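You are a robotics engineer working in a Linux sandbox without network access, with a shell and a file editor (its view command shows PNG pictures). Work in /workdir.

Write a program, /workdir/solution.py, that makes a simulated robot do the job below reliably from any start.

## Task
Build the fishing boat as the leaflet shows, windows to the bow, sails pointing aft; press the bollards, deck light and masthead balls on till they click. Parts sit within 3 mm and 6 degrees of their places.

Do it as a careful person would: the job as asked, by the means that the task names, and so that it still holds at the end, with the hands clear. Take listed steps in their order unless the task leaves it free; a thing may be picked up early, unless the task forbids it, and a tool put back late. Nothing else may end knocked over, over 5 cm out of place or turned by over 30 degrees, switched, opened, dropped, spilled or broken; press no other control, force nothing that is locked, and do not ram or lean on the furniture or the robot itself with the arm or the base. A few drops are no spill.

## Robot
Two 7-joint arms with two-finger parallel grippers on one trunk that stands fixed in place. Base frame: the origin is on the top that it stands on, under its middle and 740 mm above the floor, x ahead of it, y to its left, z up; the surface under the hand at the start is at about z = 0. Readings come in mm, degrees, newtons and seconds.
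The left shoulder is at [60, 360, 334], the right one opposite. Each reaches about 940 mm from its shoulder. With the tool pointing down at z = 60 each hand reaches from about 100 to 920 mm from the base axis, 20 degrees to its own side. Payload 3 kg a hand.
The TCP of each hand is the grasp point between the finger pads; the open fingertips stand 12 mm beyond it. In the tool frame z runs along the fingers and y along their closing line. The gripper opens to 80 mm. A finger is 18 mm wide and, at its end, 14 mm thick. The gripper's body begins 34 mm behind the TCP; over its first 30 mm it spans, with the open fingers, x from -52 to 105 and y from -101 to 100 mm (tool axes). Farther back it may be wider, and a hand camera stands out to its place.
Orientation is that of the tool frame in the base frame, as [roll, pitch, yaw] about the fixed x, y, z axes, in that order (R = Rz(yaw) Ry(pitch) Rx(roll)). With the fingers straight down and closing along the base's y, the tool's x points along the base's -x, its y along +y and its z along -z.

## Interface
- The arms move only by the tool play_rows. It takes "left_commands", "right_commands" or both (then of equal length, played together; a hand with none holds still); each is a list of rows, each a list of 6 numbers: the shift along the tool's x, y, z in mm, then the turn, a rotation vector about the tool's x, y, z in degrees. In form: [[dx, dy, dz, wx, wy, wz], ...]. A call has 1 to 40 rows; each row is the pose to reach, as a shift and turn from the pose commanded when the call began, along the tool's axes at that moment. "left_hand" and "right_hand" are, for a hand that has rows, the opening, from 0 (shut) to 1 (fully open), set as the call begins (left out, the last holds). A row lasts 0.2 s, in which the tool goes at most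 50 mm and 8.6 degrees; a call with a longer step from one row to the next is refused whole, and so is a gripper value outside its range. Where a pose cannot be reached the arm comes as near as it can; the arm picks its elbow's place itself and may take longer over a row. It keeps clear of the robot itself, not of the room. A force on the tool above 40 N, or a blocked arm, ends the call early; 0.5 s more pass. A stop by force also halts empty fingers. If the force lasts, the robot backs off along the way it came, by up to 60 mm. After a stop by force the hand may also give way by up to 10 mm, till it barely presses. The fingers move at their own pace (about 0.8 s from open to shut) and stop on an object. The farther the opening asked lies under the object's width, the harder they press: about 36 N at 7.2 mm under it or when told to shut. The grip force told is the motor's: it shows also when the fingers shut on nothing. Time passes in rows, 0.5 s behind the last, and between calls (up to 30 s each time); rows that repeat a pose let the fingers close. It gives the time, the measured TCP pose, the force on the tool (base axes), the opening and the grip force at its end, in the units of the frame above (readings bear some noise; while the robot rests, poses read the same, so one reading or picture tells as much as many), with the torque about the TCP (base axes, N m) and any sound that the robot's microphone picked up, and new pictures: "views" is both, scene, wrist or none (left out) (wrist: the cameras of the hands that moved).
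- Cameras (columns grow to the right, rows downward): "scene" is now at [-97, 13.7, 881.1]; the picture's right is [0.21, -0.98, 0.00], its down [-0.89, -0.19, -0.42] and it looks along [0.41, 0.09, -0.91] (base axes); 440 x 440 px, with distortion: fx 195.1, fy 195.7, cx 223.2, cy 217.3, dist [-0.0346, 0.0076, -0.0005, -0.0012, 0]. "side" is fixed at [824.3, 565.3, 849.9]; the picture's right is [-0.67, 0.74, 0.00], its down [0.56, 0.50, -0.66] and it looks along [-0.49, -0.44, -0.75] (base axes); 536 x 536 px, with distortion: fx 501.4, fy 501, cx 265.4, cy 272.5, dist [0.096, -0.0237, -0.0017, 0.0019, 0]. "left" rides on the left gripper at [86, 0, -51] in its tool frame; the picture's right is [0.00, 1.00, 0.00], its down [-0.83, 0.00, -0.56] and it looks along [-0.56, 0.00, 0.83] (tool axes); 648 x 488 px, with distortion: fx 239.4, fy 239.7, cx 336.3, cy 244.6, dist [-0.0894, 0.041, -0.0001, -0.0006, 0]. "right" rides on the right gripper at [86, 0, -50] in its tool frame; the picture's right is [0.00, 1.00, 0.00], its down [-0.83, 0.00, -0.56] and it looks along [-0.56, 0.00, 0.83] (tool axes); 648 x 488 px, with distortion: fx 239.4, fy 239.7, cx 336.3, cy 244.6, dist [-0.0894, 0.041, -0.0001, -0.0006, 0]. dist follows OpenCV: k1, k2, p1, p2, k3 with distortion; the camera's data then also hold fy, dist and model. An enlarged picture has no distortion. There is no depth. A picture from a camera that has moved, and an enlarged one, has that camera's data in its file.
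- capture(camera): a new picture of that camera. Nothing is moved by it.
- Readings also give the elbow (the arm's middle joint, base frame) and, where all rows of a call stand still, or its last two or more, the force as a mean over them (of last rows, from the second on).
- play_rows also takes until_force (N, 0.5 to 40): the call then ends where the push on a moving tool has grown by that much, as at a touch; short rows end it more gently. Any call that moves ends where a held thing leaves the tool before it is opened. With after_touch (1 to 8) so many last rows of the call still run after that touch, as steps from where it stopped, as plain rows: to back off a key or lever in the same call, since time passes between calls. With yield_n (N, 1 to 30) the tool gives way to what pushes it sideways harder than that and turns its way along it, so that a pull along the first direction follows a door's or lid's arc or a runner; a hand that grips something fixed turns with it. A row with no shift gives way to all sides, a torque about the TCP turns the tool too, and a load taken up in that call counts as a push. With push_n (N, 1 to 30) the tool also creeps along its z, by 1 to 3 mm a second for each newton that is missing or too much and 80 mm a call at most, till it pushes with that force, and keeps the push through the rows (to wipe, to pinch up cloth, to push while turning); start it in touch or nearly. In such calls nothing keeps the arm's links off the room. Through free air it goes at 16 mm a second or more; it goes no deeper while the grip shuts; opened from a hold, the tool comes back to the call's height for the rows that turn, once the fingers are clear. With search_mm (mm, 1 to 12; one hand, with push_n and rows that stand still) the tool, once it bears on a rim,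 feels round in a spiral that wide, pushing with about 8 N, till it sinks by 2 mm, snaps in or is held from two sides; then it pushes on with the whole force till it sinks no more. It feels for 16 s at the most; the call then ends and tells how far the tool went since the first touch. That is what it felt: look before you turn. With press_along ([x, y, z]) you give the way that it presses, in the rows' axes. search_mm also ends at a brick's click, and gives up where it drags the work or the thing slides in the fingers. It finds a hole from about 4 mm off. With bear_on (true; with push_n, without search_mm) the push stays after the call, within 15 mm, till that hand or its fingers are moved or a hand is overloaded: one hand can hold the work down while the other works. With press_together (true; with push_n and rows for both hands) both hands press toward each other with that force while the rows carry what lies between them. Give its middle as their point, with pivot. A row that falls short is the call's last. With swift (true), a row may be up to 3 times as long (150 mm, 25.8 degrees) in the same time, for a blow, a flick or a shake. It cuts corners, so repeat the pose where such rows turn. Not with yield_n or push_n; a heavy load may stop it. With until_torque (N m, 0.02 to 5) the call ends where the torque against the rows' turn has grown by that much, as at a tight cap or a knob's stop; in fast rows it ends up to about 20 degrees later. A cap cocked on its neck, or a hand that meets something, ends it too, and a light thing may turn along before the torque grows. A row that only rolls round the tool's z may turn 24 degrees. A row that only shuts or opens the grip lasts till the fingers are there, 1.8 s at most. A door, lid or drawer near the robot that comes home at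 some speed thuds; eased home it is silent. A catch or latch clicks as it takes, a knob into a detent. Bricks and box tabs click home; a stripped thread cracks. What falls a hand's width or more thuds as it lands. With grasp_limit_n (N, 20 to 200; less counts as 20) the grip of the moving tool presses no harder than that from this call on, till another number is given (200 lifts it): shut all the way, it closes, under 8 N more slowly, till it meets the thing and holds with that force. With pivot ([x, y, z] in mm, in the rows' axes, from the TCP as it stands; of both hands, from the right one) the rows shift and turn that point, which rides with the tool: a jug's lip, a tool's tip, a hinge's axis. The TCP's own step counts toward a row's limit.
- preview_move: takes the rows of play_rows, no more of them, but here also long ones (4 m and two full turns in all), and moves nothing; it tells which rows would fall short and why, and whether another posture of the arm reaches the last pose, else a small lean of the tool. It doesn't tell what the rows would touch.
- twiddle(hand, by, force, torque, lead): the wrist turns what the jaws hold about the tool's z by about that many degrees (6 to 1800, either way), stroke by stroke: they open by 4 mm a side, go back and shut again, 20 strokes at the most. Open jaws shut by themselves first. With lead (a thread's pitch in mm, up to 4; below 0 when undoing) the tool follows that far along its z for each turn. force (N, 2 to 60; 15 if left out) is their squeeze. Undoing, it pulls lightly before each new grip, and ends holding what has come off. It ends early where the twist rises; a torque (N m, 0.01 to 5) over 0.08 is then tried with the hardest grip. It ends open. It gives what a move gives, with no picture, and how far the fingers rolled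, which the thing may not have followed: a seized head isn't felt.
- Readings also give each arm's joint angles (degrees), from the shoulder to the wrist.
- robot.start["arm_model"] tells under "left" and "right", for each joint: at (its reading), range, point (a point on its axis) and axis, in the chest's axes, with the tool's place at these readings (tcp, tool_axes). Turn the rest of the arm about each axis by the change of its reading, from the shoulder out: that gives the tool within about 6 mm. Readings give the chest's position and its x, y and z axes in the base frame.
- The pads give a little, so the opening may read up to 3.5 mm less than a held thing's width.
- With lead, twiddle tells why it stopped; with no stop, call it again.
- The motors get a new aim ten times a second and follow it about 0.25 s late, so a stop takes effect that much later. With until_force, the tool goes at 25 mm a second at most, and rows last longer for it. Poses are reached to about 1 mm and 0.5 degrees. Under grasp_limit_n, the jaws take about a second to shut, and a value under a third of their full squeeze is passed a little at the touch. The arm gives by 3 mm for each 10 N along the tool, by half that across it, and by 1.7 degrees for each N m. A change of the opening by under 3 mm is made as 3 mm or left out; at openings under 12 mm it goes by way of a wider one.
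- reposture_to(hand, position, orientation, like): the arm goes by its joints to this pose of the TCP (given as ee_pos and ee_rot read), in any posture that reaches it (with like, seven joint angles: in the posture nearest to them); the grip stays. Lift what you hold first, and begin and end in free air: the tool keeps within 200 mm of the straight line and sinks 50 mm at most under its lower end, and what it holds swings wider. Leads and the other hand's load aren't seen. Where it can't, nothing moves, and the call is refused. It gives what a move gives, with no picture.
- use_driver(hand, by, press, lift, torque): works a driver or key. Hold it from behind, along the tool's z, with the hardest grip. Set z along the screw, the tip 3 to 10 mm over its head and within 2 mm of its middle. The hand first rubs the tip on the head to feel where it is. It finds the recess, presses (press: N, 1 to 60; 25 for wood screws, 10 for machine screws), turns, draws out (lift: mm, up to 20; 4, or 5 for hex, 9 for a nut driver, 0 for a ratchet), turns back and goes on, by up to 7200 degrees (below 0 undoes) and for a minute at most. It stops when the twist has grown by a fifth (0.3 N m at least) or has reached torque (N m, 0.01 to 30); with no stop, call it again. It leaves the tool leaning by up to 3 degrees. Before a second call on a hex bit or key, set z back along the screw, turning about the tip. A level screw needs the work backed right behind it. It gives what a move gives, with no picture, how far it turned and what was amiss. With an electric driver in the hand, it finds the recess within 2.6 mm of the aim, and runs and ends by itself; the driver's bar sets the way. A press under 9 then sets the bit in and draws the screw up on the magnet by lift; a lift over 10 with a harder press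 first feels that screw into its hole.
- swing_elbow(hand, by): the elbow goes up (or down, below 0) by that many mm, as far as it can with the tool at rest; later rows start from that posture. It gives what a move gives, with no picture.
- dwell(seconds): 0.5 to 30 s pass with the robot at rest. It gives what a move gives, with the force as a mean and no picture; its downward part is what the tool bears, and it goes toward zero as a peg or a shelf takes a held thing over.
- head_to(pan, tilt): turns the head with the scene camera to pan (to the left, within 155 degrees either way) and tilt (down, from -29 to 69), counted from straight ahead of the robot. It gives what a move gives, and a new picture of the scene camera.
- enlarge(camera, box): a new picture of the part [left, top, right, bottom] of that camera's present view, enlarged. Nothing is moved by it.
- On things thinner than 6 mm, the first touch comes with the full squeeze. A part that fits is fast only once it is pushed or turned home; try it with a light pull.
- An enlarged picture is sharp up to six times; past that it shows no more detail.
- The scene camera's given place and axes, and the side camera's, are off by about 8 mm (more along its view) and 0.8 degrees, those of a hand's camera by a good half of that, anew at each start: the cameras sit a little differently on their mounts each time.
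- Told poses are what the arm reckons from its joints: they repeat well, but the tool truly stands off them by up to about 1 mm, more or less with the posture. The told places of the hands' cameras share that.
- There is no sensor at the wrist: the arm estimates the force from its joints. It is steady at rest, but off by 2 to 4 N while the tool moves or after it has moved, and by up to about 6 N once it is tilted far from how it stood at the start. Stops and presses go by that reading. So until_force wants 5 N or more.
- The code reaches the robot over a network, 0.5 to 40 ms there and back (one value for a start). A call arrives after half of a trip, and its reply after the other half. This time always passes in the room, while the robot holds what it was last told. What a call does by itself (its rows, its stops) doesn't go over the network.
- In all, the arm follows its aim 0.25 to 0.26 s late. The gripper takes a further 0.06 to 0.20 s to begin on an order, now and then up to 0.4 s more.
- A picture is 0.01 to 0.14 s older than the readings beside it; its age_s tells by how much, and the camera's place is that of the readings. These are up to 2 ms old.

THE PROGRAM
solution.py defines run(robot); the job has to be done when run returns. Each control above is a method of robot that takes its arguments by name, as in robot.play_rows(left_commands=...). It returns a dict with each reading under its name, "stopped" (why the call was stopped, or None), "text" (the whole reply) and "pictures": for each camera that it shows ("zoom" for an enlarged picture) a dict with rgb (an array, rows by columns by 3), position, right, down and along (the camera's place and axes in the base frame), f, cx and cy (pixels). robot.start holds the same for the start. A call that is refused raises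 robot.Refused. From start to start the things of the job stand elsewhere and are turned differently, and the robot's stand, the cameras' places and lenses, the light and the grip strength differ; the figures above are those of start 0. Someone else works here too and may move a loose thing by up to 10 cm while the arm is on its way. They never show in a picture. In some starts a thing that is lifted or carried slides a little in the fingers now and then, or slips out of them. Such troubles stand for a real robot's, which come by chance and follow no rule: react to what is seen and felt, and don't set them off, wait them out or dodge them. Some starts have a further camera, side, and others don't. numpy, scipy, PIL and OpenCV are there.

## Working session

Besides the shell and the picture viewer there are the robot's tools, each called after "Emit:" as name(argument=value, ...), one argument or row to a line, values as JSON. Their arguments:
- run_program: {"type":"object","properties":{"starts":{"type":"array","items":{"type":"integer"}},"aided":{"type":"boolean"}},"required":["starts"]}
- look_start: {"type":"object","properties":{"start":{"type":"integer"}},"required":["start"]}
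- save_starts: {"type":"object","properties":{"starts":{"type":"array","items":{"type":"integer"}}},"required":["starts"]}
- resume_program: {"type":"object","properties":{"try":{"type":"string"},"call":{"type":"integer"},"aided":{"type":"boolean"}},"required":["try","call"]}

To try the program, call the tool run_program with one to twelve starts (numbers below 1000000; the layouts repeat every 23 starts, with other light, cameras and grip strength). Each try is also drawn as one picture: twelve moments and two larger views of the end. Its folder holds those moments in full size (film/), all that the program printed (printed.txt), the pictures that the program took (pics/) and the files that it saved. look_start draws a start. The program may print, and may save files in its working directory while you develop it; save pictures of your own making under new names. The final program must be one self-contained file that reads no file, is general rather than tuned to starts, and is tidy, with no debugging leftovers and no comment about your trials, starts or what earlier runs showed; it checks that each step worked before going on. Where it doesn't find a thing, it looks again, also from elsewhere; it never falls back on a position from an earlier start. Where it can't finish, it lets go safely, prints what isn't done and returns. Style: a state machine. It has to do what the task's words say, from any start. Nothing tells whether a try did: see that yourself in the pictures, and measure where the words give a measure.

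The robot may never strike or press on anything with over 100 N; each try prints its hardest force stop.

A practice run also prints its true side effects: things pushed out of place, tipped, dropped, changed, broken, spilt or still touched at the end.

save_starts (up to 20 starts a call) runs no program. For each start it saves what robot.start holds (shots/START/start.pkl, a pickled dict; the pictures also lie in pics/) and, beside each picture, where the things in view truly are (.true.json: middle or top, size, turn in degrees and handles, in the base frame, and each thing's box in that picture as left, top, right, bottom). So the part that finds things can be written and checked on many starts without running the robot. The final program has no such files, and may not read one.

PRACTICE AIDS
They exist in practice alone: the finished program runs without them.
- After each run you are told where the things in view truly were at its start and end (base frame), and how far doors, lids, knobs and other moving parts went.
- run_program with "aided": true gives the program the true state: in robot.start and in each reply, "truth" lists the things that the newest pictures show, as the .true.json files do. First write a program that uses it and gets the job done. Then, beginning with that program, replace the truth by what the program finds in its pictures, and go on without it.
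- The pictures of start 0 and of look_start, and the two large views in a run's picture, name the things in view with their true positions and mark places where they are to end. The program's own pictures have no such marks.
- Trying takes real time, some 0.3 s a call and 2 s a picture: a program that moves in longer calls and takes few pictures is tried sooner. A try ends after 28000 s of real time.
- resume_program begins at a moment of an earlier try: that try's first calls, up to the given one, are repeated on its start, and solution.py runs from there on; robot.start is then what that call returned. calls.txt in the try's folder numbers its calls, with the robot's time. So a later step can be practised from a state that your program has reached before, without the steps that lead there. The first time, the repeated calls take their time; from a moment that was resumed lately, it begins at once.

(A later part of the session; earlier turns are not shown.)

View /workdir/v/a.png

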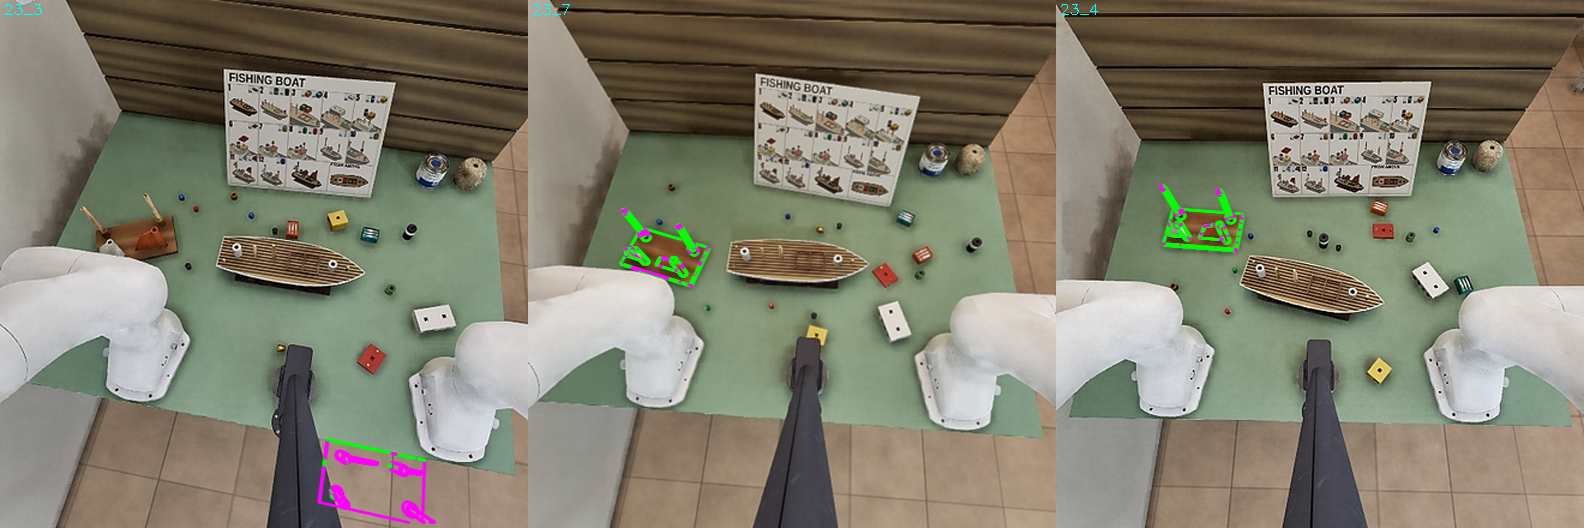

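```bash
cd /workdir; cat src/c_vision.py; sed -n 120,245p src/f_world.py
```

```text
# ---------------------------------------------------------------- fitting shapes to pictures

FAINT_EDGE = 0.02
TABLE_GREEN = np.array([108.0, 126.0, 100.0])
# Ranges of hue (degrees), saturation and brightness, in a picture balanced so that the table has the colour above.
PALETTE = {
    "table": [(58, 142, 0.08, 0.37, 0.12, 0.8)],
    "red": [(345, 11, 0.45, 1, 0.12, 1)],
    "orange": [(11, 29, 0.55, 1, 0.12, 1)],
    "gold": [(31, 60, 0.5, 1, 0.1, 1)],
    "wood": [(12, 50, 0.25, 1, 0.08, 1)],
    "moss": [(106, 145, 0.3, 1, 0.06, 0.55)],
    "green": [(112, 145, 0.42, 1, 0.1, 1)],
    "teal": [(150, 195, 0.35, 1, 0.06, 1)],
    "blue": [(200, 250, 0.4, 1, 0.08, 1)],
    "white": [(160, 58, 0, 0.36, 0.3, 1), (0, 359.9, 0, 0.08, 0.3, 1)],
    "black": [(0, 359.9, 0, 1, 0, 0.11), (160, 58, 0, 0.3, 0, 0.38), (0, 359.9, 0, 0.1, 0, 0.38)],
}


class View:
    """One picture with its camera. `told` is the camera's pose as reported, `pose` as calibrated."""

    def __init__(self, picture, correction=np.eye(4)):
        self.rgb = np.ascontiguousarray(picture["rgb"])
        self.size = np.array(self.rgb.shape[1::-1])
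        axes = np.array([picture["right"], picture["down"], picture["along"]], float).T
        self.told = frame(picture["position"], rotation=Rotation.from_matrix(axes).as_matrix())
        self.pose = self.told @ correction
        self.focal = np.array([picture["f"], picture.get("fy", picture["f"])], float)
        self.centre = np.array([picture["cx"], picture["cy"]], float) - 0.5
        self.dist = np.array(picture.get("dist", np.zeros(5)), float)
        self.robot = []         # (shape, pose) of the robot's own parts, which hide things
        self.screens = []       # the same for the things that may stand in front of a shape being fitted
        self.tool = None        # the pose of the hand that carries the camera
        self.green = TABLE_GREEN
        self._hsv, self._masks, self._tensors = None, {}, {}

    def balance(self, green):
        """Takes the picture's colour cast from the table, whose colour in it is about `green`."""
        some = self.rgb[::3, ::3].reshape(-1, 3)
        alike = some[np.ptp(np.log((some + 1.0) / green), axis=1) < 0.1]
        self.green = np.median(alike, 0) if len(alike) > 0.1 * len(some) else green
        even = cv2.GaussianBlur(self.rgb, (0, 0), 0.7) * (TABLE_GREEN / self.green / 255)
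        self._hsv, self._masks = cv2.cvtColor(even.astype(np.float32), cv2.COLOR_RGB2HSV), {}
        return self

    def mask(self, *colours):
        """Which pixels have one of these colours."""
        hue, saturation, brightness = self._hsv[..., 0], self._hsv[..., 1], np.minimum(self._hsv[..., 2], 1)
        for colour in set(colours) - set(self._masks):
            self._masks[colour] = np.any([
                ((hue - first) % 360 <= (last - first) % 360) & (saturation >= pale) & (saturation <= rich)
                & (brightness >= dark) & (brightness <= light)
                for first, last, pale, rich, dark, light in PALETTE[colour]], 0)
        return np.any([self._masks[colour] for colour in colours], 0)

    @property
    def eye(self):
        return self.pose[:3, 3]

    def pixels(self, points):
        """Pixels of points given in the camera's axes."""
        flat = points[..., :2] / np.maximum(points[..., 2:], 1e-3)
        return flat * self._bulge(flat) * self.focal + self.centre

    def _bulge(self, flat):
        r2 = np.minimum(np.sum(flat ** 2, -1, keepdims=True), 5.0)
        return 1 + r2 * (self.dist[0] + r2 * (self.dist[1] + r2 * self.dist[4]))

    def project(self, points):
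        """Pixels of points given in the base frame."""
        return self.pixels(carry(inverse(self.pose), points))

    def rays(self, pixels):
        """Base-frame directions of pixels."""
        seen = flat = (np.asarray(pixels, float) - self.centre) / self.focal
        for _ in range(8):
            flat = seen / self._bulge(flat)
        return np.concatenate([flat, np.ones_like(flat[..., :1])], -1) @ self.pose[:3, :3].T

    def ground(self, pixels, z=0.0):
        """Where the rays through the pixels come down to the height z; far away where they don't."""
        rays = self.rays(pixels)
        return self.eye + rays * (z - self.eye[2]) / np.minimum(rays[..., 2:], -1e-3)

    def within(self, pixels, border=0):
        return np.all((pixels >= border) & (pixels <= self.size - 1 - border), -1)

    def frames(self, points, border=0):
        """Which base-frame points lie in the picture."""
        return self.within(self.project(points), border) & ((points - self.eye) @ self.pose[:3, 2] > 20)

    def shows(self, points, screens=(), margin=0.0):
        """Which base-frame points lie in the picture, hidden neither by the robot nor by those screens."""
        shown = self.frames(points, 3)
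        shown[shown] = ~screened(self.eye, points[shown], [*self.robot, *screens], margin)
        return shown

    def sample(self, image, points):
        """An image's values at base-frame points; a point outside the picture gets that of the border."""
        pixels = np.clip(self.project(points).round(), 0, self.size - 1).astype(int)
        return image[pixels[..., 1], pixels[..., 0]]

    def contrast(self, pixels, normals, blur):
        """How sharply the colour changes across the given lines, less how much it changes along them."""
        if blur not in self._tensors:
            tones = cv2.GaussianBlur(np.log(self.rgb.astype(np.float32) + 40), (0, 0), blur)
            gx, gy = (cv2.Sobel(tones, cv2.CV_32F, *d, scale=blur / 8) for d in ((1, 0), (0, 1)))
            self._tensors[blur] = np.dstack([(gx * gx).sum(2), (gx * gy).sum(2), (gy * gy).sum(2)])
        t = cv2.remap(self._tensors[blur], pixels.astype(np.float32), None, cv2.INTER_LINEAR)
        nx, ny = normals[:, :1], normals[:, 1:]
        across = t[..., 0] * nx * nx + 2 * t[..., 1] * nx * ny + t[..., 2] * ny * ny
        return np.sqrt(np.maximum(across - 2 * (t[..., 0] + t[..., 2] - across), 0))


class Sight:
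    """The visible edge points of a shape in one view. `relative` is the shape's pose in the camera's axes."""

    def __init__(self, view, shape, relative, limit=1200):
        eye = inverse(relative)[:3, 3]
        chosen = shape.outline(eye)
        seen = carry(relative, shape.points[chosen])
        chosen = chosen[(seen[:, 2] > 20) & view.within(view.pixels(seen), 4)]
        chosen = chosen[::1 + len(chosen) // limit]
        chosen = chosen[~shape.hides(eye, shape.points[chosen])]
        placed = carry(view.pose @ relative, shape.points[chosen])
        self.view = view
        self.chosen = chosen[~screened(view.eye, placed, view.robot + view.screens, 0.4)]
        self.points = shape.points[self.chosen]
        self.pixels = self.at(relative)
        along = unit(view.pixels(carry(relative, self.points + 0.1 * shape.tangents[self.chosen])) - self.pixels)
        self.normals = along[:, ::-1] * [1, -1]

    def at(self, relative):
        return self.view.pixels(carry(relative, self.points))

    def edges(self, width):
        """For each point: how far along its normal the best edge lies, and how clear that edge is (0 to 1)."""
        offsets = span(width + 1, 0.5)
        probes = self.pixels[:, None] + offsets[:, None] * self.normals[:, None]
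        strength = self.view.contrast(probes, self.normals, 1.0)
        left, mid, right = strength[:, :-2], strength[:, 1:-1], strength[:, 2:]
        clear = mid ** 2 / (mid ** 2 + FAINT_EDGE ** 2) * ((mid > left) & (mid >= right))
        best = np.argmax(clear * np.sqrt(np.sqrt(mid)) * np.exp(-(offsets[1:-1] / width) ** 2), 1)
        left, mid, right, clear = (a[np.arange(len(best)), best] for a in (left, mid, right, clear))
        between = np.clip(0.25 * (left - right) / np.minimum(left - 2 * mid + right, -1e-9), -0.5, 0.5)
        return offsets[1:-1][best] + between, clear


def sweep(view, shape, colours, poses, reach):
    """Slides each pose over the table to where its silhouette has the colours and its surroundings have not.

    Returns (score, pose) for each, the best first. A score of 1 is a perfect match.
    """
    cell = min(shape.radius / 22, (shape.high - shape.low).min() / 6)
    middle = carry(poses[0], shape.middle)

    def cast(points):
        """Along the rays to the level of the middle, in cells from it."""
        rays = points.reshape(-1, 3) - view.eye
        return (view.eye + rays * (middle[2] - view.eye[2]) / np.minimum(rays[:, 2:], -1) - middle)[:, :2] / cell

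    half = min(int(max(np.abs(cast(carry(pose, shape.corners))).max() for pose in poses)) + 6, 120)
    far = math.ceil(reach / cell)
    steps = span(half + far, 1) * cell
    points = middle + grid(steps, steps, [0.0])
    coloured = view.sample(view.mask(*colours), points)
    coloured[coloured] = view.shows(points[coloured], view.screens)
    image = coloured.reshape(len(steps), -1)
    found = []
    for pose in poses:
        inside = np.zeros((2 * half + 1, 2 * half + 1), np.uint8)
        for rings in shape.solids:
            corners = np.round(8 * (cast(carry(pose, rings))[:, ::-1] + half)).astype(np.int32)
            cv2.fillConvexPoly(inside, cv2.convexHull(corners), 1, shift=3)
        around = cv2.dilate(inside, cv2.getStructuringElement(cv2.MORPH_ELLIPSE, (9, 9))) - inside
        template = inside / max(inside.sum(), 1) - around / max(around.sum(), 1)
        scores = cv2.matchTemplate(image.astype(np.float32), template.astype(np.float32), cv2.TM_CCORR)
        best = np.array(np.unravel_index(scores.argmax(), scores.shape))
        found.append((float(scores.max()), shifted(pose, [*((best - far) * cell), 0])))
    return sorted(found, key=lambda match: -match[0])


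def search(view, shape, poses, shifts, odds=1.0):
    """The pose, out of `poses` each moved by each of `shifts`, whose edges match the picture best.

    odds: by how much to weigh the match of each pose (rows) and shift (columns).
    """
    scores, to_camera = np.zeros((len(poses), len(shifts))), inverse(view.pose)
    for k, pose in enumerate(poses):
        sight = Sight(view, shape, to_camera @ pose, 400)
        if len(sight.points) >= 10:
            probes = view.pixels(carry(to_camera @ pose, sight.points)[:, None] + shifts @ to_camera[:3, :3].T)
            strength = view.contrast(probes, sight.normals, 2.0)
            scores[k] = (strength / (strength + 3 * FAINT_EDGE)).sum(0) / (len(sight.points) + 10)
    best, shift = np.unravel_index(np.argmax((scores + 1e-6) * odds), scores.shape)
    return shifted(poses[best], shifts[shift]) if scores.any() else poses[len(poses) // 2]


def fit(pairs, relatives, spread, widths=(8, 5, 3, 2, 2), start=None):
    """Adjusts parameters until shapes lie on the pictures' edges.

    pairs: (view, shape); relatives(x): each shape's pose in its camera's axes; spread: how far from zero each
    parameter is expected. Returns the parameters and the share of edge points that were found in place.
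    """
    spread = np.asarray(spread, float)
    x = np.zeros(len(spread)) if start is None else np.array(start, float)
    share = 0.0
    for width in widths:
        sights = [Sight(view, shape, relative) for (view, shape), relative in zip(pairs, relatives(x))]
        used = [k for k, sight in enumerate(sights) if len(sight.points)]
        if sum(len(sight.points) for sight in sights) < 12:
            return x, 0.0
        offset, clear = (np.concatenate(c) for c in zip(*(sights[k].edges(width) for k in used)))

        def moved(y):
            poses = relatives(y)
            return np.concatenate([np.sum((sights[k].at(poses[k]) - sights[k].pixels) * sights[k].normals, 1)
                                   for k in used])

        slope = np.stack([moved(x + step) / 0.01 for step in 0.01 * np.eye(len(x))], 1)
        change = np.zeros(len(x))
        for _ in range(5):
            miss = offset - slope @ change
            weight = 0.05 * clear / (1 + (miss / (0.4 * width)) ** 2) ** 2
            change = np.linalg.solve((slope.T * weight) @ slope + np.diag(spread ** -2),
                                     (slope.T * weight) @ offset - x / spread ** 2)
        x = x + change
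        share = float(np.mean((np.abs(offset - slope @ change) < 1.3) * clear))
    return x, share


def refine(views, shape, pose, spread, widths=(8, 5, 3, 2, 2), about=(0, 0, 0)):
    """Fits a shape's pose to the views; spread: shift along, and turn about, the base axes at `about`."""
    pivot = frame(carry(pose, about))

    def moved(x):
        return pivot @ nudge(x) @ inverse(pivot) @ pose

    x, share = fit([(view, shape) for view in views],
                   lambda y: [inverse(view.pose) @ moved(y) for view in views],
                   np.maximum(spread, 1e-3), widths)
    return moved(x), share

        """The least gap that each set of spheres has to spare, up to `enough`; below 0 it is too near to something."""
        need = spheres["radius"] + spheres["room"]
        x, y, z = np.moveaxis(centres, -1, 0)
        reach = np.tile(need + enough, len(centres))
        free = self.clearance(centres.reshape(-1, 3), reach, skip).reshape(z.shape)
        room = np.min([free, z - self.unknown, self.table[1, 0] - x, self.table[1, 1] - y], 0) - need
        for column_x, column_y, radius, top in self.columns:
            aside = np.maximum(np.sqrt((x - column_x) ** 2 + (y - column_y) ** 2) - radius, 0)
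            apart = np.sqrt(aside ** 2 + np.maximum(z - top, 0) ** 2)
            room = np.minimum(room, apart - spheres["radius"] - spheres["berth"])
        return room.min(1, initial=enough)

    def arm_room(self, arm, q, spheres, skip=(), idle=None):
        """The room that the spheres have in each posture, the other arm as it stands or in the posture `idle`."""
        link, radii, shy = spheres["link"], spheres["radius"], spheres["radius"] + spheres["berth"]
        centres = arm.centres(q, spheres)
        other = self.other(arm)
        beside = other.centres(self.postures[other] if idle is None else idle, other.bulk)
        big = (radii > 6) | (spheres["room"] == 0)
        room = np.minimum(self.room(centres[:, link > 1], spheres[link > 1], skip),
                          separation(centres[:, big], shy[big], beside, other.bulk["radius"] + 6))
        upper, fore, hand = link < 3, link == 4, big & (link == TOOL)
        wrist = big & (link > 3) & ((link > 4) | (spheres["at"][:, 2] > -100))
        folds = np.min([(self.table[1, 1] - centres[:, link < 2, 1] - (radii + spheres["room"])[link < 2]).min(1),
                        separation(centres[:, wrist], shy[wrist], centres[:, upper], radii[upper] + 4),
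                        separation(centres[:, hand], radii[hand], centres[:, fore], radii[fore] - 4)], 0)
        return np.where(folds < 0, np.minimum(folds, room), room)

    def forget_refusals(self):
        self.refused = {arm: [] for arm in self.arms}

    def untried(self, arm, q, apart):
        """Which postures lie that many degrees from all that have proved to be of no use."""
        return np.all(np.abs(q[:, None] - np.reshape(self.refused[arm], (-1, 7))).max(2) > apart, 1)


class Router:
    """Finds an arm's way to a posture, straight in the joints from stop to stop.

    It grows a tree of postures from either end till the two meet, and makes do with less room as it goes on.
    """

    STRIDE = 22.0       # mm between the postures that are checked

    def __init__(self, world, arm, goal, spheres, skip=()):
        self.world, self.arm, self.spheres, self.skip = world, arm, spheres, skip
        self.ends = np.array([world.postures[arm], goal])
        self.tools = np.array([arm.tool(q) for q in self.ends])
        self.end_room = world.arm_room(arm, self.ends, spheres, skip)
        self.trees = [[[q]] for q in self.ends]     # for each end, the ways that lead away from it
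        self.patience = 1.0                         # falls to 0, where the arm barely gets through
        self.random = np.random.default_rng(0)

    def passable(self, q):
        """Which postures have the room that the arm should have gained since it left either end."""
        away = np.linalg.norm(self.arm.links(q)[1][:, TOOL, None] - self.tools[:, :3, 3], axis=2)
        slope, most = 0.01 + 0.14 * self.patience, 3 + (TRAVEL_ROOM - 4.5) * self.patience
        needed = np.minimum((self.end_room - 1.5 + slope * away).min(1), most)
        return ((self.world.arm_room(self.arm, q, self.spheres, self.skip) >= needed) & (self.arm.slack(q) > 0)
                & (self.world.untried(self.arm, q, 8) | (away[:, 0] < 20)))

    def clear(self, a, b):
        line = np.linspace(a, b, 3 + int(np.abs(a - b) @ LEVERS / self.STRIDE))
        return self.passable(line[2::5]).all() and self.passable(line).all()

    def lifted(self, end):
        """Postures with the hand straight above where it is at that end."""
        found = [self.ends[end]]
        for height in np.arange(30, 250, 30):
            found.append(self.arm.follow(found[-1], shifted(self.tools[end], height * UP)[None])[0])
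        return [q for q in found[2::2] if self.arm.slack(q) > 2]

    def grow(self, end, aims, strides=12):
        """Extends a tree from its nearest postures towards the aims, each as far as the way is free."""
        tree = self.trees[end]
        tips = np.array([way[-1] for way in tree])
        nearest = (np.abs(aims[:, None] - tips) @ LEVERS).argmin(1)
        lengths = np.maximum(np.abs(aims - tips[nearest]) @ LEVERS / self.STRIDE, 1)
        ways, reached = np.arange(len(aims)), tips[nearest]
        for stride in range(1, strides + 1):
            ways = ways[lengths[ways] > stride - 1]
            if len(ways):
                q = aims[ways] + (tips[nearest] - aims)[ways] * np.maximum(1 - stride / lengths[ways, None], 0)
                free = self.passable(q)
                ways = ways[free]
                reached[ways] = q[free]
        tree += [[*tree[k], q] for k, q in zip(nearest, reached) if np.any(q != tips[k])]

    def aims(self, end, count):
        """Random postures: near a tree, near the other tree, and with the hand high in front."""
        own, other = (np.array([tree[k][-1] for k in self.random.integers(len(tree), size=count)])
                      for tree in (self.trees[end], self.trees[1 - end]))
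        aims = np.where(self.random.random(own.shape) < self.random.random((count, 1)), other, own)
        aims[::3, :4] = 0, -10, 0, 90
        aims += self.random.normal(0, 30, aims.shape) * (self.random.random(aims.shape) < 0.5)
        return np.clip(aims, self.arm.low + 4, self.arm.high - 4)

    def shortened(self, stops):
        route, at = [], 0
        while at < len(stops) - 1:
            at = next((k for k in range(len(stops) - 1, at + 1, -1) if self.clear(stops[at], stops[k])), at + 1)
            route.append(stops[at])
        return route

    def find(self):
        """The stops after the present posture, or None."""
        failed = set()
        for attempt in range(45):
            self.patience = min(max(1.3 - attempt / 12, 0), 1)
            for end in (0, 1) if attempt else ():
                trail = self.world.trails[self.arm] * (1 - end)
                first = np.reshape(self.lifted(end) + trail, (-1, 7))
                self.grow(end, *((first, 40) if attempt == 1 else (self.aims(end, 30),)))
            a, b = (np.array([way[-1] for way in tree]) for tree in self.trees)
            apart = np.abs(a[:, None] - b) @ LEVERS
            for i, j in failed:
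                apart[i, j] = np.inf
            for _ in range(min(apart.size - len(failed), 10)):
                i, j = np.unravel_index(apart.argmin(), apart.shape)
                if self.clear(a[i], b[j]):
                    return self.shortened(self.trees[0][i] + self.trees[1][j][::-1])
                failed.add((i, j))
                apart[i, j] = np.inf
                apart[i] *= 1.3
                apart[:, j] *= 1.3
        return None
```

```bash
cd /workdir; dev/seg.sh 23_21 490 530 | cut -c1-210; grep -n "BLOCKED" runs/023_start21/log.txt; grep "^ *\[511\]" runs/023_start21/log.txt | cut -c1-500
```

```text
[490] measure_grip: [1.1, 0, 1.1, 0, -0.1, 0] share 0.63 0.72 part (285.02 125.36 102.50 | yaw -14.9 lean 0.2)
[490] == set_on aft mast t=583
[491] l rows6 [0.1 0 8.7 0 0. 0 ] uf=7 -> [284.9, 125.8, 208.8] F [1.0, -0.4, 0.5] w 9.9 32.0
[492] l rows8 [ 0.3 0.1 30.1 0 0. 0 ] uf=7 -> [285.0, 126.0, 178.5] F [1.3, -0.8, 0.3] w 9.9 31.9
[492] == let_go aft mast t=588
[493] l rows1 [0. 0 0. 0 0. 0.] left_hand=0.21 -> [285.0, 126.0, 178.4] F [1.2, -0.7, 0.4] w 16.7 0.2
[494] l rows5 [ -0.5 -0.2 -60. 0 0. 0 ] -> [284.4, 126.4, 238.9] F [1.0, 0.3, 0.8] w 16.7 0.1
[494] == check aft mast t=591
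[495] measure_fitted: 1 cover 0.93 share 0.63 off [-0.08, 0, 0.03] [0, 0, 0]
[495] == plan mast collar t=591
[495] transfer: right cost 17.7 (pick 7.0 place 9.9) w19/31 grip [-1.9 0 15.4] tilt 28 slant 28/28 q [ 58. 34. 16. 124. -16. -4. -185.] -> [ 37. -17. 19. 148. -11. 71. -30.] z
[495] == approach mast collar t=591
[501] r rows1 [0. 0 0. 0 0. 0.] right_hand=0.39 -> [205.3, 260.7, 90.4] F [0.7, 0.7, -3.0] w 30.8 0
[503] identify: [162.9 257.6 12. ] r34 STRANGER
[504] find_again: (206.24 262.30 -0.00 | yaw 0 lean 0)
[504] == take mast collar t=602
[505] r rows4 [-18.7 1.1 35.5 0 0.1 0 ] uf=10 -> [206.4, 261.0, 50.5] F [1.2, 0.6, -1.0] w 30.8 0
[506] triangulate: 2 (206.32 262.20 0.20 | yaw 90 lean 0) [-22.34, 0.12, 45.38]
[507] r rows8 [-16.8 0.1 30.9 0 0. 0 ] uf=10 -> [206.0, 260.9, 15.2] F [0.3, 2.3, -0.8] w 30.8 0.1
[508] triangulate: 3 (206.23 262.33 0.38 | yaw 90 lean 0) [-5.25, 0.36, 13.9]
[509] r rows1 [0. 0 0. 0 0. 0.] right_hand=0 -> [205.9, 260.8, 15.2] F [0.2, 2.0, -0.6] w 18.2 31.6
[510] r rows7 [ 35.3 0.1 -66.5 0 0. 0 ] -> [206.2, 260.5, 90.3] F [-1.0, 2.4, -2.5] w 18.2 0
[510] == carry mast collar t=610
[511] STOPPED reposture_to stopped (right hand): the held thing left the tool; the commanded pose is now the measured one
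[511] BLOCKED a part slipped out of the right hand
[511] == recover mast collar t=611
[511] == search mast collar t=611
[511] next_target: [200. 250. 0.] missing ['mast collar']
[515] identify: [190.3 260.3 12. ] r13
[515] == search mast collar t=616
[515] == plan mast collar t=616
[515] transfer: NONE
[515] transfer: ASIDE mast collar right cost 18.0 (pick 5.9 place 12.1) w19/32 grip [-5.2 0 6. ][0, 0, 0, 2, 0, 3] tilt 96 slant 6/6 q [ 33. 48. 48. 106. -39. 46. -83.] -> [ 3
[515] transfer: left cost 9.0 (pick 2.2 place 5.9) w19/31 grip [-4. 0 10.] tilt 90 slant 0/90 q [ 44. 14. -13. 145. 8. 22. -36.] -> [ 45. 50. 4. 78. 45. 131. 36.] z 126 idle 0
[515] == approach mast collar t=616
[519] r rows1 [0. 0 0. 0 0. 0.] right_hand=0.4 -> [190.6, 259.8, 89.5] F [-0.8, -0.2, -1.5] w 31.9 0
[521] find_again: (196.59 261.16 9.60 | yaw 2.9 lean 90)
[521] == take mast collar t=627
[522] r rows4 [ 4.8 0.7 40.1 0.1 0.3 0.3] uf=10 -> [192.0, 260.2, 49.6] F [-0.5, 1.7, -1.8] w 31.9 0
[523] triangulate: 2 (196.44 261.07 9.37 | yaw 17.3 lean 90) [8.85, 0.26, 39.78]
[524] r rows8 [ 2.4 0.8 35.2 0 -0.2 -0.1] uf=10 -> [190.7, 260.4, 14.1] F [1.2, -0.3, -2.6] w 31.9 0
[525] triangulate: 3 (196.56 260.94 9.44 | yaw 40.2 lean 90) [6.43, -0.26, 4.56]
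[526] r rows1 [0. 0 0. 0 0. 0.] right_hand=0 -> [190.7, 260.5, 14.3] F [0.3, -0.2, -1.9] w 17.7 32.3
[527] r rows7 [ -7.9 -1.7 -75.5 0 0. 0 ] -> [190.3, 259.6, 90.3] F [0.6, 1.0, -2.2] w 17.7 32.5
[527] == carry mast collar t=635
[530] measure_grip: [0, 0, -0.4, 0, 0, 0] share 0.86 0.89 part (462.97 123.58 84.12 | yaw 128.3 lean 89.7)
[530] == set_aside mast collar t=638
731:[511] BLOCKED a part slipped out of the right hand
887:[624] BLOCKED a part is nowhere to be seen
964:[671] BLOCKED a part is nowhere to be seen
1040:[720] BLOCKED a part is nowhere to be seen
   [511] STOPPED reposture_to stopped (right hand): the held thing left the tool; the commanded pose is now the measured one
[511] BLOCKED a part slipped out of the right hand
[511] == recover mast collar t=611
[511] == search mast collar t=611
[511]   next_target: [200. 250.   0.] missing ['mast collar'] 0.0s
[511]   find: right 2 legs p1.0 to [  71.   23.    2.   98.   -4.   57. -125.] tcp [262. 273. 261.] 0.1s
```

```bash
cd /workdir; cat src/h_hand.py
```

```text
# ---------------------------------------------------------------- moving and looking

NARROWEST_VIEW = 36.0       # the radius that an enlarged picture covers at least
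STANDSTILL = [[0.0] * 6]
PRESS_STEP = 1.4            # adds about 3 N against something hard


class Trouble(Exception):
    """Something did not go as planned."""


class Blocked(Trouble):
    """A move could not be planned, was refused, or did not arrive."""


class Slipped(Trouble):
    """The held part has left the fingers."""

    def __init__(self, hand):
        super().__init__(f"a part slipped out of the {hand.name} hand")
        self.hand = hand


class Hand:
    """One arm with its gripper and camera. Every reply of the robot keeps the world's postures up to date."""

    def __init__(self, robot, world, arm):
        self.robot, self.world, self.arm, self.name = robot, world, arm, arm.name
        self.correction = np.eye(4)     # from the camera's pose as told to its true one
        self.green = TABLE_GREEN        # the table's colour in its latest pictures
        self.load = None                # the part held
        self.grip = None                # the tool's pose in that part's axes
        self.held_width = 0.0           # the opening just after it was gripped
        self.clicked = False            # whether a click was heard since
        self.way_out = -np.inf          # while the fingers are among things: the height to go straight back to
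        self.idle_force = np.zeros(3)   # what the force reads with nothing touched
        self.note(robot.start)
        self.mount = inverse(self.pose) @ View(robot.start["pictures"][self.name]).told
        self.lens = robot.start["pictures"][self.name]

    def note(self, reply):
        self.force = np.array(reply[f"{self.name}_ft_force"], float)
        self.clicked |= any(word in str(reply.get("heard")) for word in ("snap", "click"))
        turn = Rotation.from_euler("xyz", reply[f"{self.name}_ee_rot"], degrees=True)
        self.stand(frame(reply[f"{self.name}_ee_pos"], rotation=turn.as_matrix()))
        self.world.postures[self.arm] = np.array(reply[f"{self.name}_joint angles"], float)
        self.world.openings[self.arm] = float(reply[f"{self.name}_grip_width"])
        if self.load and self.opening < self.held_width - 3.5:
            raise Slipped(self)
        return reply

    def stand(self, pose):
        self.pose = pose
        if self.load:
            self.load.put(pose @ inverse(self.grip))

    @property
    def opening(self):
        return self.world.openings[self.arm]

    def call(self, control, **arguments):
        try:
            return getattr(self.robot, control)(**arguments)
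        except self.robot.Refused as refusal:
            raise Blocked(str(refusal)) from refusal

    def spheres(self):
        """The arm with what it holds."""
        points = carry(inverse(self.grip), self.load.shape.surface(16)) if self.load else []
        held = np.array([(TOOL, point, 1, 0, 5, 0) for point in points], SPHERE)
        return np.concatenate([self.arm.opened(self.opening), held])

    def stands_at(self, posture):
        return np.abs(posture - self.world.postures[self.arm]).max() < 5 and gap(self.pose, self.arm.tool(posture)) < 2

    def travel(self, posture):
        """Goes to a posture along a route that keeps clear of the world, and by another where the robot refuses."""
        if self.stands_at(posture):
            return
        for _ in range(4):
            route = Router(self.world, self.arm, posture, self.spheres(), [self.load]).find()
            if route is None:
                break
            if all(self.swing(goal) for goal in route):
                return
        raise Blocked(f"no free way for the {self.name} arm")

    def swing(self, goal):
        """Goes straight in the joints, by stages; tells whether the robot took them all."""
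        start = self.world.postures[self.arm]
        line = np.linspace(start, goal, 2 + int(np.abs(goal - start)[:6].max() / 12.5))[1:]
        while len(line):
            stages = dict.fromkeys(min(stage, len(line) - 1) for stage in (3, 1, 5))
            taken = next((stage for stage in stages if self.reposture(line[stage])), None)
            if taken is None and not self.creep(line[0]):
                self.world.refused[self.arm].append(line[0])
                return False
            line = line[(taken or 0) + 1:]
        return True

    def creep(self, q):
        """Follows the tool's path to a posture near by in rows, which may come closer to the robot's own body."""
        start = self.world.postures[self.arm]
        count = 1 + int(np.abs(q - start) @ np.maximum(LEVERS / 30, 0.125))
        rows = [six_of(inverse(self.arm.tool(start)) @ self.arm.tool(stop)).tolist()
                for stop in np.linspace(start, q, min(count, 40) + 1)[1:]]
        self.play(rows, until_force=15)
        return gap(self.pose, self.arm.tool(q)) < 4

    def reposture(self, q):
        """Goes to a posture near by; tells whether the robot took it."""
        pose, before = self.arm.tool(q), self.world.postures[self.arm]
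        orientation = Rotation.from_matrix(pose[:3, :3]).as_euler("xyz", degrees=True)
        try:
            reply = self.robot.reposture_to(hand=self.name, position=pose[:3, 3].tolist(),
                                            orientation=orientation.tolist(), like=q.tolist())
        except self.robot.Refused:
            return False
        self.world.trails[self.arm] = [*self.world.trails[self.arm][-5:], before]
        self.note(reply)
        if gap(self.pose, pose) > 8:
            self.world.refused[self.arm].append(q)
            raise Blocked(f"the {self.name} arm stopped on its way: {reply['stopped']}")
        return True

    def rows(self, goal, step):
        way = inverse(self.pose) @ goal
        whole = np.r_[way[:3, 3], spin_of(way)]
        count = math.ceil(max(np.linalg.norm(whole[:3]) / step, np.linalg.norm(whole[3:]) / 6, 1))
        return np.linspace(0, whole, min(count, 40) + 1)[1:].tolist()

    def play(self, rows, opening=None, **options):
        options[f"{self.name}_commands"] = rows
        if opening is not None:
            options[f"{self.name}_hand"] = float(np.clip(opening / 80, 0, 1))
        return self.note(self.call("play_rows", **options))

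    def glide(self, goal, step=20.0, opening=None, **options):
        """Goes in a straight line, `step` mm a row; tells whether it arrived."""
        self.play(self.rows(goal, step), opening, **options)
        return gap(self.pose, goal) < 2

    def dive(self):
        """Notes the height from which it is going down among things."""
        self.way_out = self.pose[2, 3]

    def grasp(self, part, pose, hold):
        """Shuts the fingers on a part that lies at that pose; tells whether they hold something of its width."""
        astray = six_of(inverse(pose @ hold["stance"]) @ self.pose)
        self.play(STANDSTILL, 0)
        if not -4.5 < self.opening - hold["width"] < 3:
            return False
        self.grip = hold["grip"] @ nudge(astray * [1, 0, 1, 0, 1, 0])
        self.load, self.held_width, self.clicked = part, self.opening, False
        self.stand(self.pose)
        return True

    def release(self, opening):
        self.load = None
        self.play(STANDSTILL, opening)

    def let_go(self, opening, pose, parent=None):
        """Leaves the held part at that pose, and goes straight up to the height that it came from."""
        self.load.put(pose, parent)
        self.release(opening)
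        self.withdraw()

    def withdraw(self, **options):
        """Goes straight up out from among things; tells whether it got there."""
        rise, self.way_out = max(self.way_out - self.pose[2, 3], 0), -np.inf
        return rise < 1 or self.glide(shifted(self.pose, rise * UP), 12, **options)

    def tare(self):
        """Notes what the force reads after a free move downwards."""
        self.idle_force = self.force

    def jog(self, shift):
        self.play([[*(shift @ self.pose[:3, :3]), 0.0, 0.0, 0.0]])

    def press(self, force, travel):
        """Pushes down by small steps till it hears a click, reaches that force or has sunk that far; then eases off.

        It gives way to the sideways force that comes from the arm's bending.
        """
        start = aim = self.pose[2, 3]
        for _ in range(26):
            push = self.force - self.idle_force
            if self.clicked or push[2] > force or start - self.pose[2, 3] > travel:
                break
            self.jog([*(0.15 * push[:2]), -PRESS_STEP])
            aim -= PRESS_STEP
        self.jog(0.8 * max(self.pose[2, 3] - aim, 0) * UP)

    def look(self, points=None, margin=0.0):
        """A picture: the camera's whole view, or the part of it that shows base-frame points with a margin."""
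        if points is None:
            picture = self.call("capture", camera=self.name)["pictures"][self.name]
        else:
            whole, points = View(self.lens), np.atleast_2d(points)
            whole.pose = self.pose @ self.mount @ self.correction
            ways = circle(1, 0, count=4) @ whole.pose[:3, :3].T
            pixels = whole.project(np.r_[(points[:, None] + margin * ways).reshape(-1, 3),
                                         points.mean(0) + NARROWEST_VIEW * ways])
            size = whole.size * np.clip(np.max(np.ptp(pixels, axis=0) / whole.size), 1 / 6, 1)
            corner = np.clip((pixels.min(0) + pixels.max(0) - size) / 2, 0, whole.size - size)
            box = np.r_[corner, corner + size].round().astype(int).tolist()
            picture = self.call("enlarge", camera=self.name, box=box)["pictures"]["zoom"]
        view = View(picture, self.correction)
        view.tool = view.told @ inverse(self.mount)
        view.robot = [(PALM, view.tool), self.world.beads(self.arm, False), self.world.beads(self.world.other(self.arm)),
                      *((FINGER, view.tool @ pose) for pose in finger_poses(self.opening))]
        self.stand(view.tool)
        return view.balance(self.green)
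```

```bash
cd /workdir; dev/seg.sh 23_21 531 600 '==|measure|transfer|find_again|identify|BLOCK|triang' | cut -c1-170 | head -60
```

```text
[534] == plan mast collar t=647
[534] transfer: left cost 9.0 (pick 2.2 place 5.9) w19/31 grip [-4. 0 10.] tilt 90 slant 0/90 q [ 44. 14. -13. 145. 8. 22. -36.] -> [ 45. 50. 4. 78. 45. 131. 36.] z 126 i
[534] == approach mast collar t=647
[541] find_again: (455.74 134.20 9.60 | yaw 121.7 lean 90)
[541] == search mast collar t=658
[541] == plan mast collar t=658
[541] transfer: left cost 7.3 (pick 4.7 place 2.6) w19/31 grip [-5.8 0 11.9] tilt 62 slant 28/62 q [ 32. 23. 3. 125. -15. 59. -15.] -> [ 54. 39. 0 81. 24. 118. -156.] z 9
[541] == approach mast collar t=658
[545] find_again: (463.18 120.75 9.60 | yaw 116.8 lean 90)
[545] == search mast collar t=661
[545] == plan mast collar t=661
[545] transfer: left cost 7.6 (pick 1.6 place 5.9) w19/31 grip [-4. 0 10.] tilt 90 slant 0/90 q [ 50. 14. -18. 145. 12. 22. -39.] -> [ 45. 50. 4. 78. 45. 131. 36.] z 126 
[545] == approach mast collar t=661
[549] find_again: (463.26 121.02 9.60 | yaw 123.5 lean 90)
[549] == take mast collar t=665
[551] triangulate: 2 (463.32 120.93 9.66 | yaw 148.2 lean 90) [-10.49, 0.2, 39.39]
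[553] triangulate: 3 (463.40 120.67 9.29 | yaw 148.3 lean 90) [-10.19, -0.5, 3.95]
[555] == carry mast collar t=673
[560] measure_grip: [0, 0, 0.2, 0, 0, 0] share 0.62 0.61 part (285.11 -111.82 228.23 | yaw 165.2 lean 0.1)
[560] == sight mast collar t=679
[562] measure_seat: (285.19 -111.89 86.25 | yaw -89.9 lean 0.1) hull (284.95 -9.34 1.27 | yaw -89.9 lean 0)
[562] == aim mast collar t=679
[564] measure_grip: [0, 0, 0.1, 0, 0, 0] share 0.63 0.63 part (284.87 -111.51 206.84 | yaw 165.2 lean 0.1)
[564] == set_on mast collar t=681
[566] == let_go mast collar t=688
[568] == check mast collar t=691
[569] measure_fitted: 1 cover 0.00 share 0.00 off [-0.07, 0.02, 0] [0, -0.1, 0]
[574] measure_fitted: 2 cover 0.70 share 0.25 off [-0.5, -0.27, -0.25] [0.1, -0.3, 0]
[574] == search mast collar t=697
[577] == search mast collar t=701
[580] == search mast collar t=704
[584] identify: [ 649.5 -528.9 12. ] r44 STRANGER
[584] == search mast collar t=709
[589] == search mast collar t=720
[593] == search mast collar t=727
[597] == search mast collar t=733
[597] == search mast collar t=733
```

```bash
cd /workdir; dev/seg.sh 23_21 564 569 | cut -c1-150; cat > dev/t.py <<'E'
exec(open('/workdir/dev/ev.py').read())
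ims=[]
for run,call,name in (('23_21',569,'mast collar'),('23_21',574,'mast collar')):
    b,h,v=stage(at(run,call)); p=b.by[name]; v.screens=b.world.screens([p])
    ims.append(crop(v,p.shape,[p.pose],400,f'{run} {call}',1.6)); ims.append(cv2.resize(v.rgb[:,:,::-1],(400,400)))
_print([t for t in truth_at('23_21',574) if 'collar' in t['name'] or 'mast' in t['name']])
sheet(ims,4)
E
python3 dev/t.py
```

```text
[564] measure_grip: [0, 0, 0.1, 0, 0, 0] share 0.63 0.63 part (284.87 -111.51 206.84 | yaw 165.2 lean 0.1)
[564] == set_on mast collar t=681
[565] l rows6 [-8.1 0 0 0. 0 0. ] uf=7 -> [289.1, -112.3, 208.5] F [-1.3, 1.3, -3.5] w 17.7 32.3
[566] l rows21 [-81.8 -0.2 0 0. 0 0. ] uf=7 -> [289.0, -112.8, 126.6] F [-3.2, 0.8, -2.9] w 17.7 31.7
[566] == let_go mast collar t=688
[567] l rows1 [0. 0 0. 0 0. 0.] left_hand=0.32 -> [289.0, -112.8, 126.7] F [-3.2, 0.9, -2.6] w 25.6 0
[568] l rows10 [111.5 0 0 0. 0 0. ] -> [288.8, -112.5, 237.9] F [-2.8, 1.6, -6.3] w 25.6 0.1
[568] == check mast collar t=691
[569] measure_fitted: 1 cover 0.00 share 0.00 off [-0.07, 0.02, 0] [0, -0.1, 0]
[{'name': 'mast', 'centre': [285.0, -112.0, 132.0], 'size': [10.0, 10.0, 140.0], 'yaw': -151.0, 'tilt': 0, 'foot_top_z': [62.0, 202.0]}, {'name': 'mast', 'centre': [286.0, 126.0, 132.0], 'size': [10.0, 10.0, 140.0], 'yaw': 178.0, 'tilt': 0, 'foot_top_z': [62.0, 202.0]}, {'name': 'mast collar', 'centre': [285.0, -112.0, 94.0], 'size': [19.0, 19.0, 16.0], 'yaw': 23.0, 'tilt': 0, 'foot_top_z': [86.0, 102.0]}]
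```

View /workdir/v/a.png

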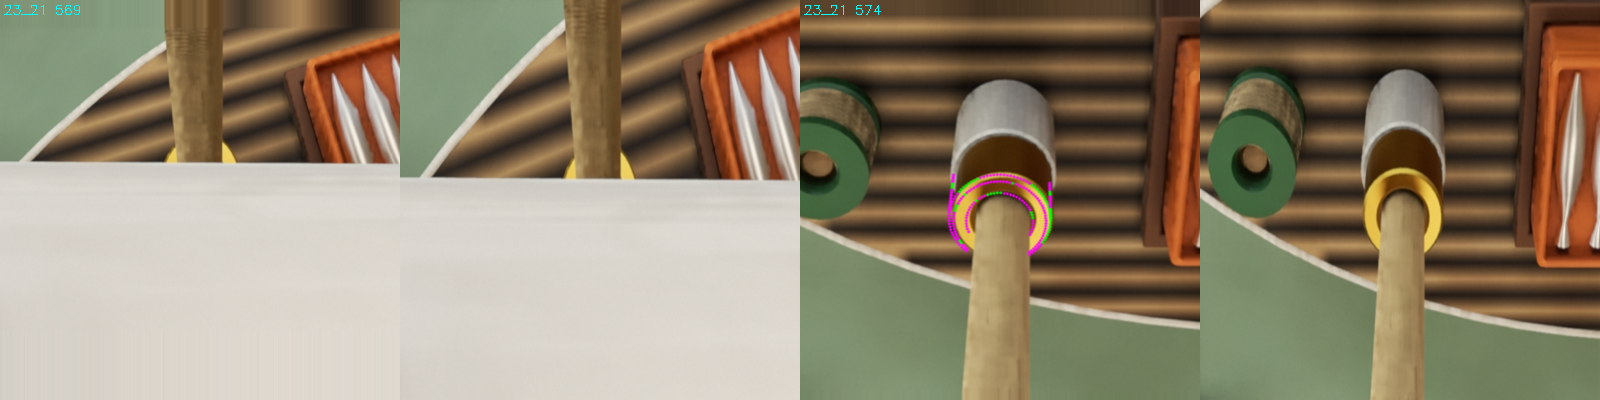

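```bash
cd /workdir; grep BLOCKED runs/023_start6/log.txt | cut -c1-120; dev/seg.sh 23_6 355 392 | cut -c1-200 | head -60
```

```text
[73] BLOCKED the part is not where it was
[284] BLOCKED something is in the way over the teal fish load's place
[290] BLOCKED something is in the way over the teal fish load's place
[353] BLOCKED something is in the way over the teal fish load's place
[363] BLOCKED something is in the way over the teal fish load's place
[372] BLOCKED something is in the way over the teal fish load's place
[378] BLOCKED something is in the way over the teal fish load's place
[385] BLOCKED something is in the way over the teal fish load's place
[398] BLOCKED something is in the way over the teal fish load's place
[435] BLOCKED no way to bring the teal fish load to its place
[360] measure_grip: [0, 0, 0, 0, 0, 0] share 0.56 0.56 part (287.41 78.57 111.92 | yaw 90.5 lean 0.3)
[360] == sight teal fish load t=383
[362] measure_seat: (287.16 78.02 62.05 | yaw -89.6 lean 0.1) hull (287.08 90.68 0.06 | yaw -89.6 lean 0.1)
[362] == aim teal fish load t=383
[363] l rows5 [-0.6 0.3 39.5 0.2 0.2 0.1] uf=14 -> [286.9, 61.4, 97.8] F [0.3, -1.3, -1.0] w 43.2 29.9 stopped in row 5 (left hand): the force on the tool changed by as much a
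[363] BLOCKED something is in the way over the teal fish load's place
[363] == recover teal fish load t=386
[364] l rows4 [ 1.2 -0.2 -37.3 0 0. 0 ] -> [286.9, 62.2, 135.4] F [-0.3, -1.3, -1.4] w 43.2 30.2
[364] == search teal fish load t=388
[364] == plan teal fish load t=388
[364] == carry teal fish load t=388
[369] measure_grip: [0, 0, 0, 0, -0.1, 0] share 0.56 0.56 part (287.34 77.65 111.62 | yaw 90.2 lean 0.1)
[369] == sight teal fish load t=397
[371] measure_seat: (287.37 78.45 61.87 | yaw -89.5 lean 0.1) hull (287.26 91.12 -0.11 | yaw -89.5 lean 0.1)
[371] == aim teal fish load t=397
[372] l rows5 [-1.7 -0.2 39.7 0 0. -0.2] uf=14 -> [287.3, 63.1, 97.8] F [0.6, -1.2, 1.2] w 43.2 29.9 stopped in row 5 (left hand): the force on the tool passed its limit at 40
[372] BLOCKED something is in the way over the teal fish load's place
[372] == recover teal fish load t=400
[373] l rows4 [ 1.1 0 -37.1 0 0. 0 ] -> [286.8, 63.2, 134.8] F [-0.2, -1.3, -2.3] w 43.2 29.6
[373] == search teal fish load t=402
[373] == plan teal fish load t=402
[373] == carry teal fish load t=402
[375] measure_grip: [0, 0, 0, 0, 0, 0] share 0.58 0.58 part (287.21 78.20 111.95 | yaw 90.6 lean 0.1)
[375] == sight teal fish load t=403
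[377] measure_seat: (287.25 78.50 61.84 | yaw -89.5 lean 0.1) hull (287.14 91.17 -0.14 | yaw -89.5 lean 0.1)
[377] == aim teal fish load t=403
[378] l rows5 [-1.5 0.2 39.7 0 -0.1 0.1] uf=14 -> [287.6, 62.9, 98.0] F [0.3, -0.1, -0.1] w 43.2 29.9 stopped in row 5 (left hand): the force on the tool changed by as much as
[378] BLOCKED something is in the way over the teal fish load's place
[378] == recover teal fish load t=406
[379] l rows4 [ 1.2 0 -37.3 0 0. 0 ] -> [286.7, 62.8, 135.2] F [-0.6, 0.3, -1.1] w 43.2 29.4
[379] == search teal fish load t=408
[379] == plan teal fish load t=408
[379] == carry teal fish load t=408
[382] measure_grip: [0, 0, 0, 0, 0, 0] share 0.57 0.57 part (287.26 78.28 112.00 | yaw 90.7 lean 0.1)
[382] == sight teal fish load t=411
[384] measure_seat: (287.32 78.38 61.89 | yaw -89.5 lean 0.1) hull (287.19 91.05 -0.09 | yaw -89.5 lean 0.1)
[384] == aim teal fish load t=411
[385] l rows5 [-1.2 0 39.4 0 0 0.1] uf=14 -> [287.2, 62.4, 97.7] F [0.2, -0.3, 5.3] w 43.2 29.9
[385] BLOCKED something is in the way over the teal fish load's place
[385] == recover teal fish load t=414
[386] l rows4 [ 1.2 -0.1 -37.6 0 0. 0 ] -> [287.4, 62.1, 133.3] F [0.5, -0.8, -2.4] w 43.2 29.7
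[386] == search teal fish load t=415
[386] == plan teal fish load t=415
[386] == carry teal fish load t=415
```

```bash
cd /workdir; dev/seg.sh 23_6 265 292 | cut -c1-230 | head -40; cat > dev/t.py <<'E'
exec(open('/workdir/dev/ev.py').read())
ims=[]
for run,call,name in (('23_6',361,'teal fish load'),('23_6',362,'teal fish load'),('23_6',360,'teal fish load')):
    b,h,v=stage(at(run,call)); p=b.by[name]; v.screens=b.world.screens([p])
    im=draw(v,[(p.shape,p.pose)],1); ims.append(cv2.resize(im,(600,452)))
_print([t for t in truth_at('23_6',362) if 'fish' in t['name']])
sheet(ims,3)
E
python3 dev/t.py
```

```text
[265] l rows1 [-0.3 0.1 1.4 0 0. 0 ] -> [289.2, 60.8, 97.5] F [-1.1, 2.1, 14.1] w 43.2 29.8
[266] l rows1 [-0.4 0.1 1.4 0 0. 0 ] -> [289.4, 60.6, 97.4] F [-1.3, 3.9, 19.5] w 43.2 29.8
[267] l rows1 [ 0 0. -3. 0 0. 0.] -> [289.3, 60.7, 97.8] F [-0.8, -1.4, 7.6] w 43.2 29.9
[268] measure_grip: [0, 0, 0, 0, 0, 0] share 0.62 0.62 part (289.32 77.47 70.89 | yaw 90 lean 0.3)
[268] == lift_off teal fish load t=295
[269] l rows3 [ 0.1 0.1 -35.1 0 0. 0 ] -> [288.5, 62.2, 131.7] F [-0.9, -1.2, -3.4] w 43.2 30
[269] == sight teal fish load t=296
[271] measure_seat: (287.30 78.06 62.18 | yaw -89.5 lean 0) hull (287.20 90.69 0.19 | yaw -89.5 lean 0)
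[271] == aim teal fish load t=296
[272] l rows5 [-2.5 1.8 32.5 0.1 0 -0.5] uf=14 -> [287.4, 64.9, 99.6] F [0.1, -1.8, -0.6] w 43.2 30
[273] measure_grip: [0, 0, 0, 0, 0, -0.1] share 0.63 0.63 part (287.42 81.48 72.77 | yaw 90.5 lean 0.1)
[273] == set_on teal fish load t=298
[274] l rows6 [0 0 7.6 0 0. 0 ] uf=7 -> [286.7, 64.5, 95.2] F [0.2, -0.7, -0.8] w 43.2 30.1 stopped in row 5 (left hand): the force on the tool changed by as much as was asked
[275] l rows1 [-0.2 0 1.4 0 0. 0 ] -> [286.8, 64.4, 95.0] F [-0.4, 0.9, 3.0] w 43.2 29.9
[276] l rows1 [-0.4 0.1 1.4 0 0. 0 ] -> [287.0, 64.3, 94.5] F [0.4, -1.1, 6.5] w 43.2 30
[277] l rows1 [-0.1 0 1.4 0 0. 0 ] -> [287.1, 64.5, 93.4] F [0.3, -2.3, 7.0] w 43.2 30
[278] l rows1 [ 0.1 0 1.4 0 0. 0 ] -> [287.2, 64.5, 91.8] F [-2.1, 0.3, 8.9] w 43.2 30
[279] l rows1 [0 0 -1.8 0 0. 0 ] -> [287.0, 65.2, 92.1] F [-0.4, -1.1, 0] w 43.2 29.5
[280] measure_grip: [-0.5, 0.1, 3.6, 0, -1.6, 0] share 0.37 0.52 part (287.05 82.07 69.28 | yaw 90.5 lean 1.8)
[280] == lift_off teal fish load t=304
[281] l rows4 [ 0 0.1 -39.7 0 0. 0 ] -> [286.8, 65.5, 131.7] F [0.2, -0.7, -1.2] w 43.2 30.1
[281] == sight teal fish load t=306
[283] measure_seat: (287.13 78.27 62.26 | yaw -89.6 lean 0) hull (287.05 90.91 0.26 | yaw -89.6 lean 0)
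[283] == aim teal fish load t=306
[284] l rows5 [ 6.8 -0.2 35.8 0.1 1.7 0.1] uf=14 -> [286.7, 59.0, 98.0] F [-0.4, -0.9, 1.0] w 43.2 29.6 stopped in row 5 (left hand): the force on the tool passed its limit at
[284] BLOCKED something is in the way over the teal fish load's place
[284] == recover teal fish load t=308
[285] l rows3 [ 1.1 -0.1 -33.7 0 0. 0 ] -> [287.1, 58.7, 132.4] F [0.6, -1.5, -1.2] w 43.2 29.8
[285] == search teal fish load t=310
[285] == plan teal fish load t=310
[285] == carry teal fish load t=310
[287] measure_grip: [0, 0, 0, 0, 0.1, 0] share 0.55 0.55 part (287.31 78.42 111.87 | yaw 90.4 lean 0.1)
[287] == sight teal fish load t=311
[289] measure_seat: (286.93 78.01 62.08 | yaw -89.6 lean 0) hull (286.84 90.65 0.09 | yaw -89.6 lean 0)
[289] == aim teal fish load t=311
[290] l rows5 [-0.6 0.2 39.3 0 0. 0 ] uf=14 -> [287.1, 61.4, 98.0] F [0.1, -0.9, 4.2] w 43.2 29.5
[290] BLOCKED something is in the way over the teal fish load's place
[290] == recover teal fish load t=314
[291] l rows4 [ 1.1 -0.1 -37. 0 0. 0 ] -> [287.2, 62.0, 133.1] F [0, -1.8, -0.6] w 43.2 30.2
[291] == search teal fish load t=315
[{'name': 'teal fish load', 'centre': [288.0, 79.0, 123.0], 'size': [32.0, 44.0, 24.0], 'yaw': -89.0, 'tilt': 8, 'foot_top_z': [109.0, 137.0]}, {'name': 'orange fish load', 'centre': [288.0, 40.0, 74.0], 'size': [32.0, 44.0, 24.0], 'yaw': -90.0, 'tilt': 0, 'foot_top_z': [62.0, 86.0]}]
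```

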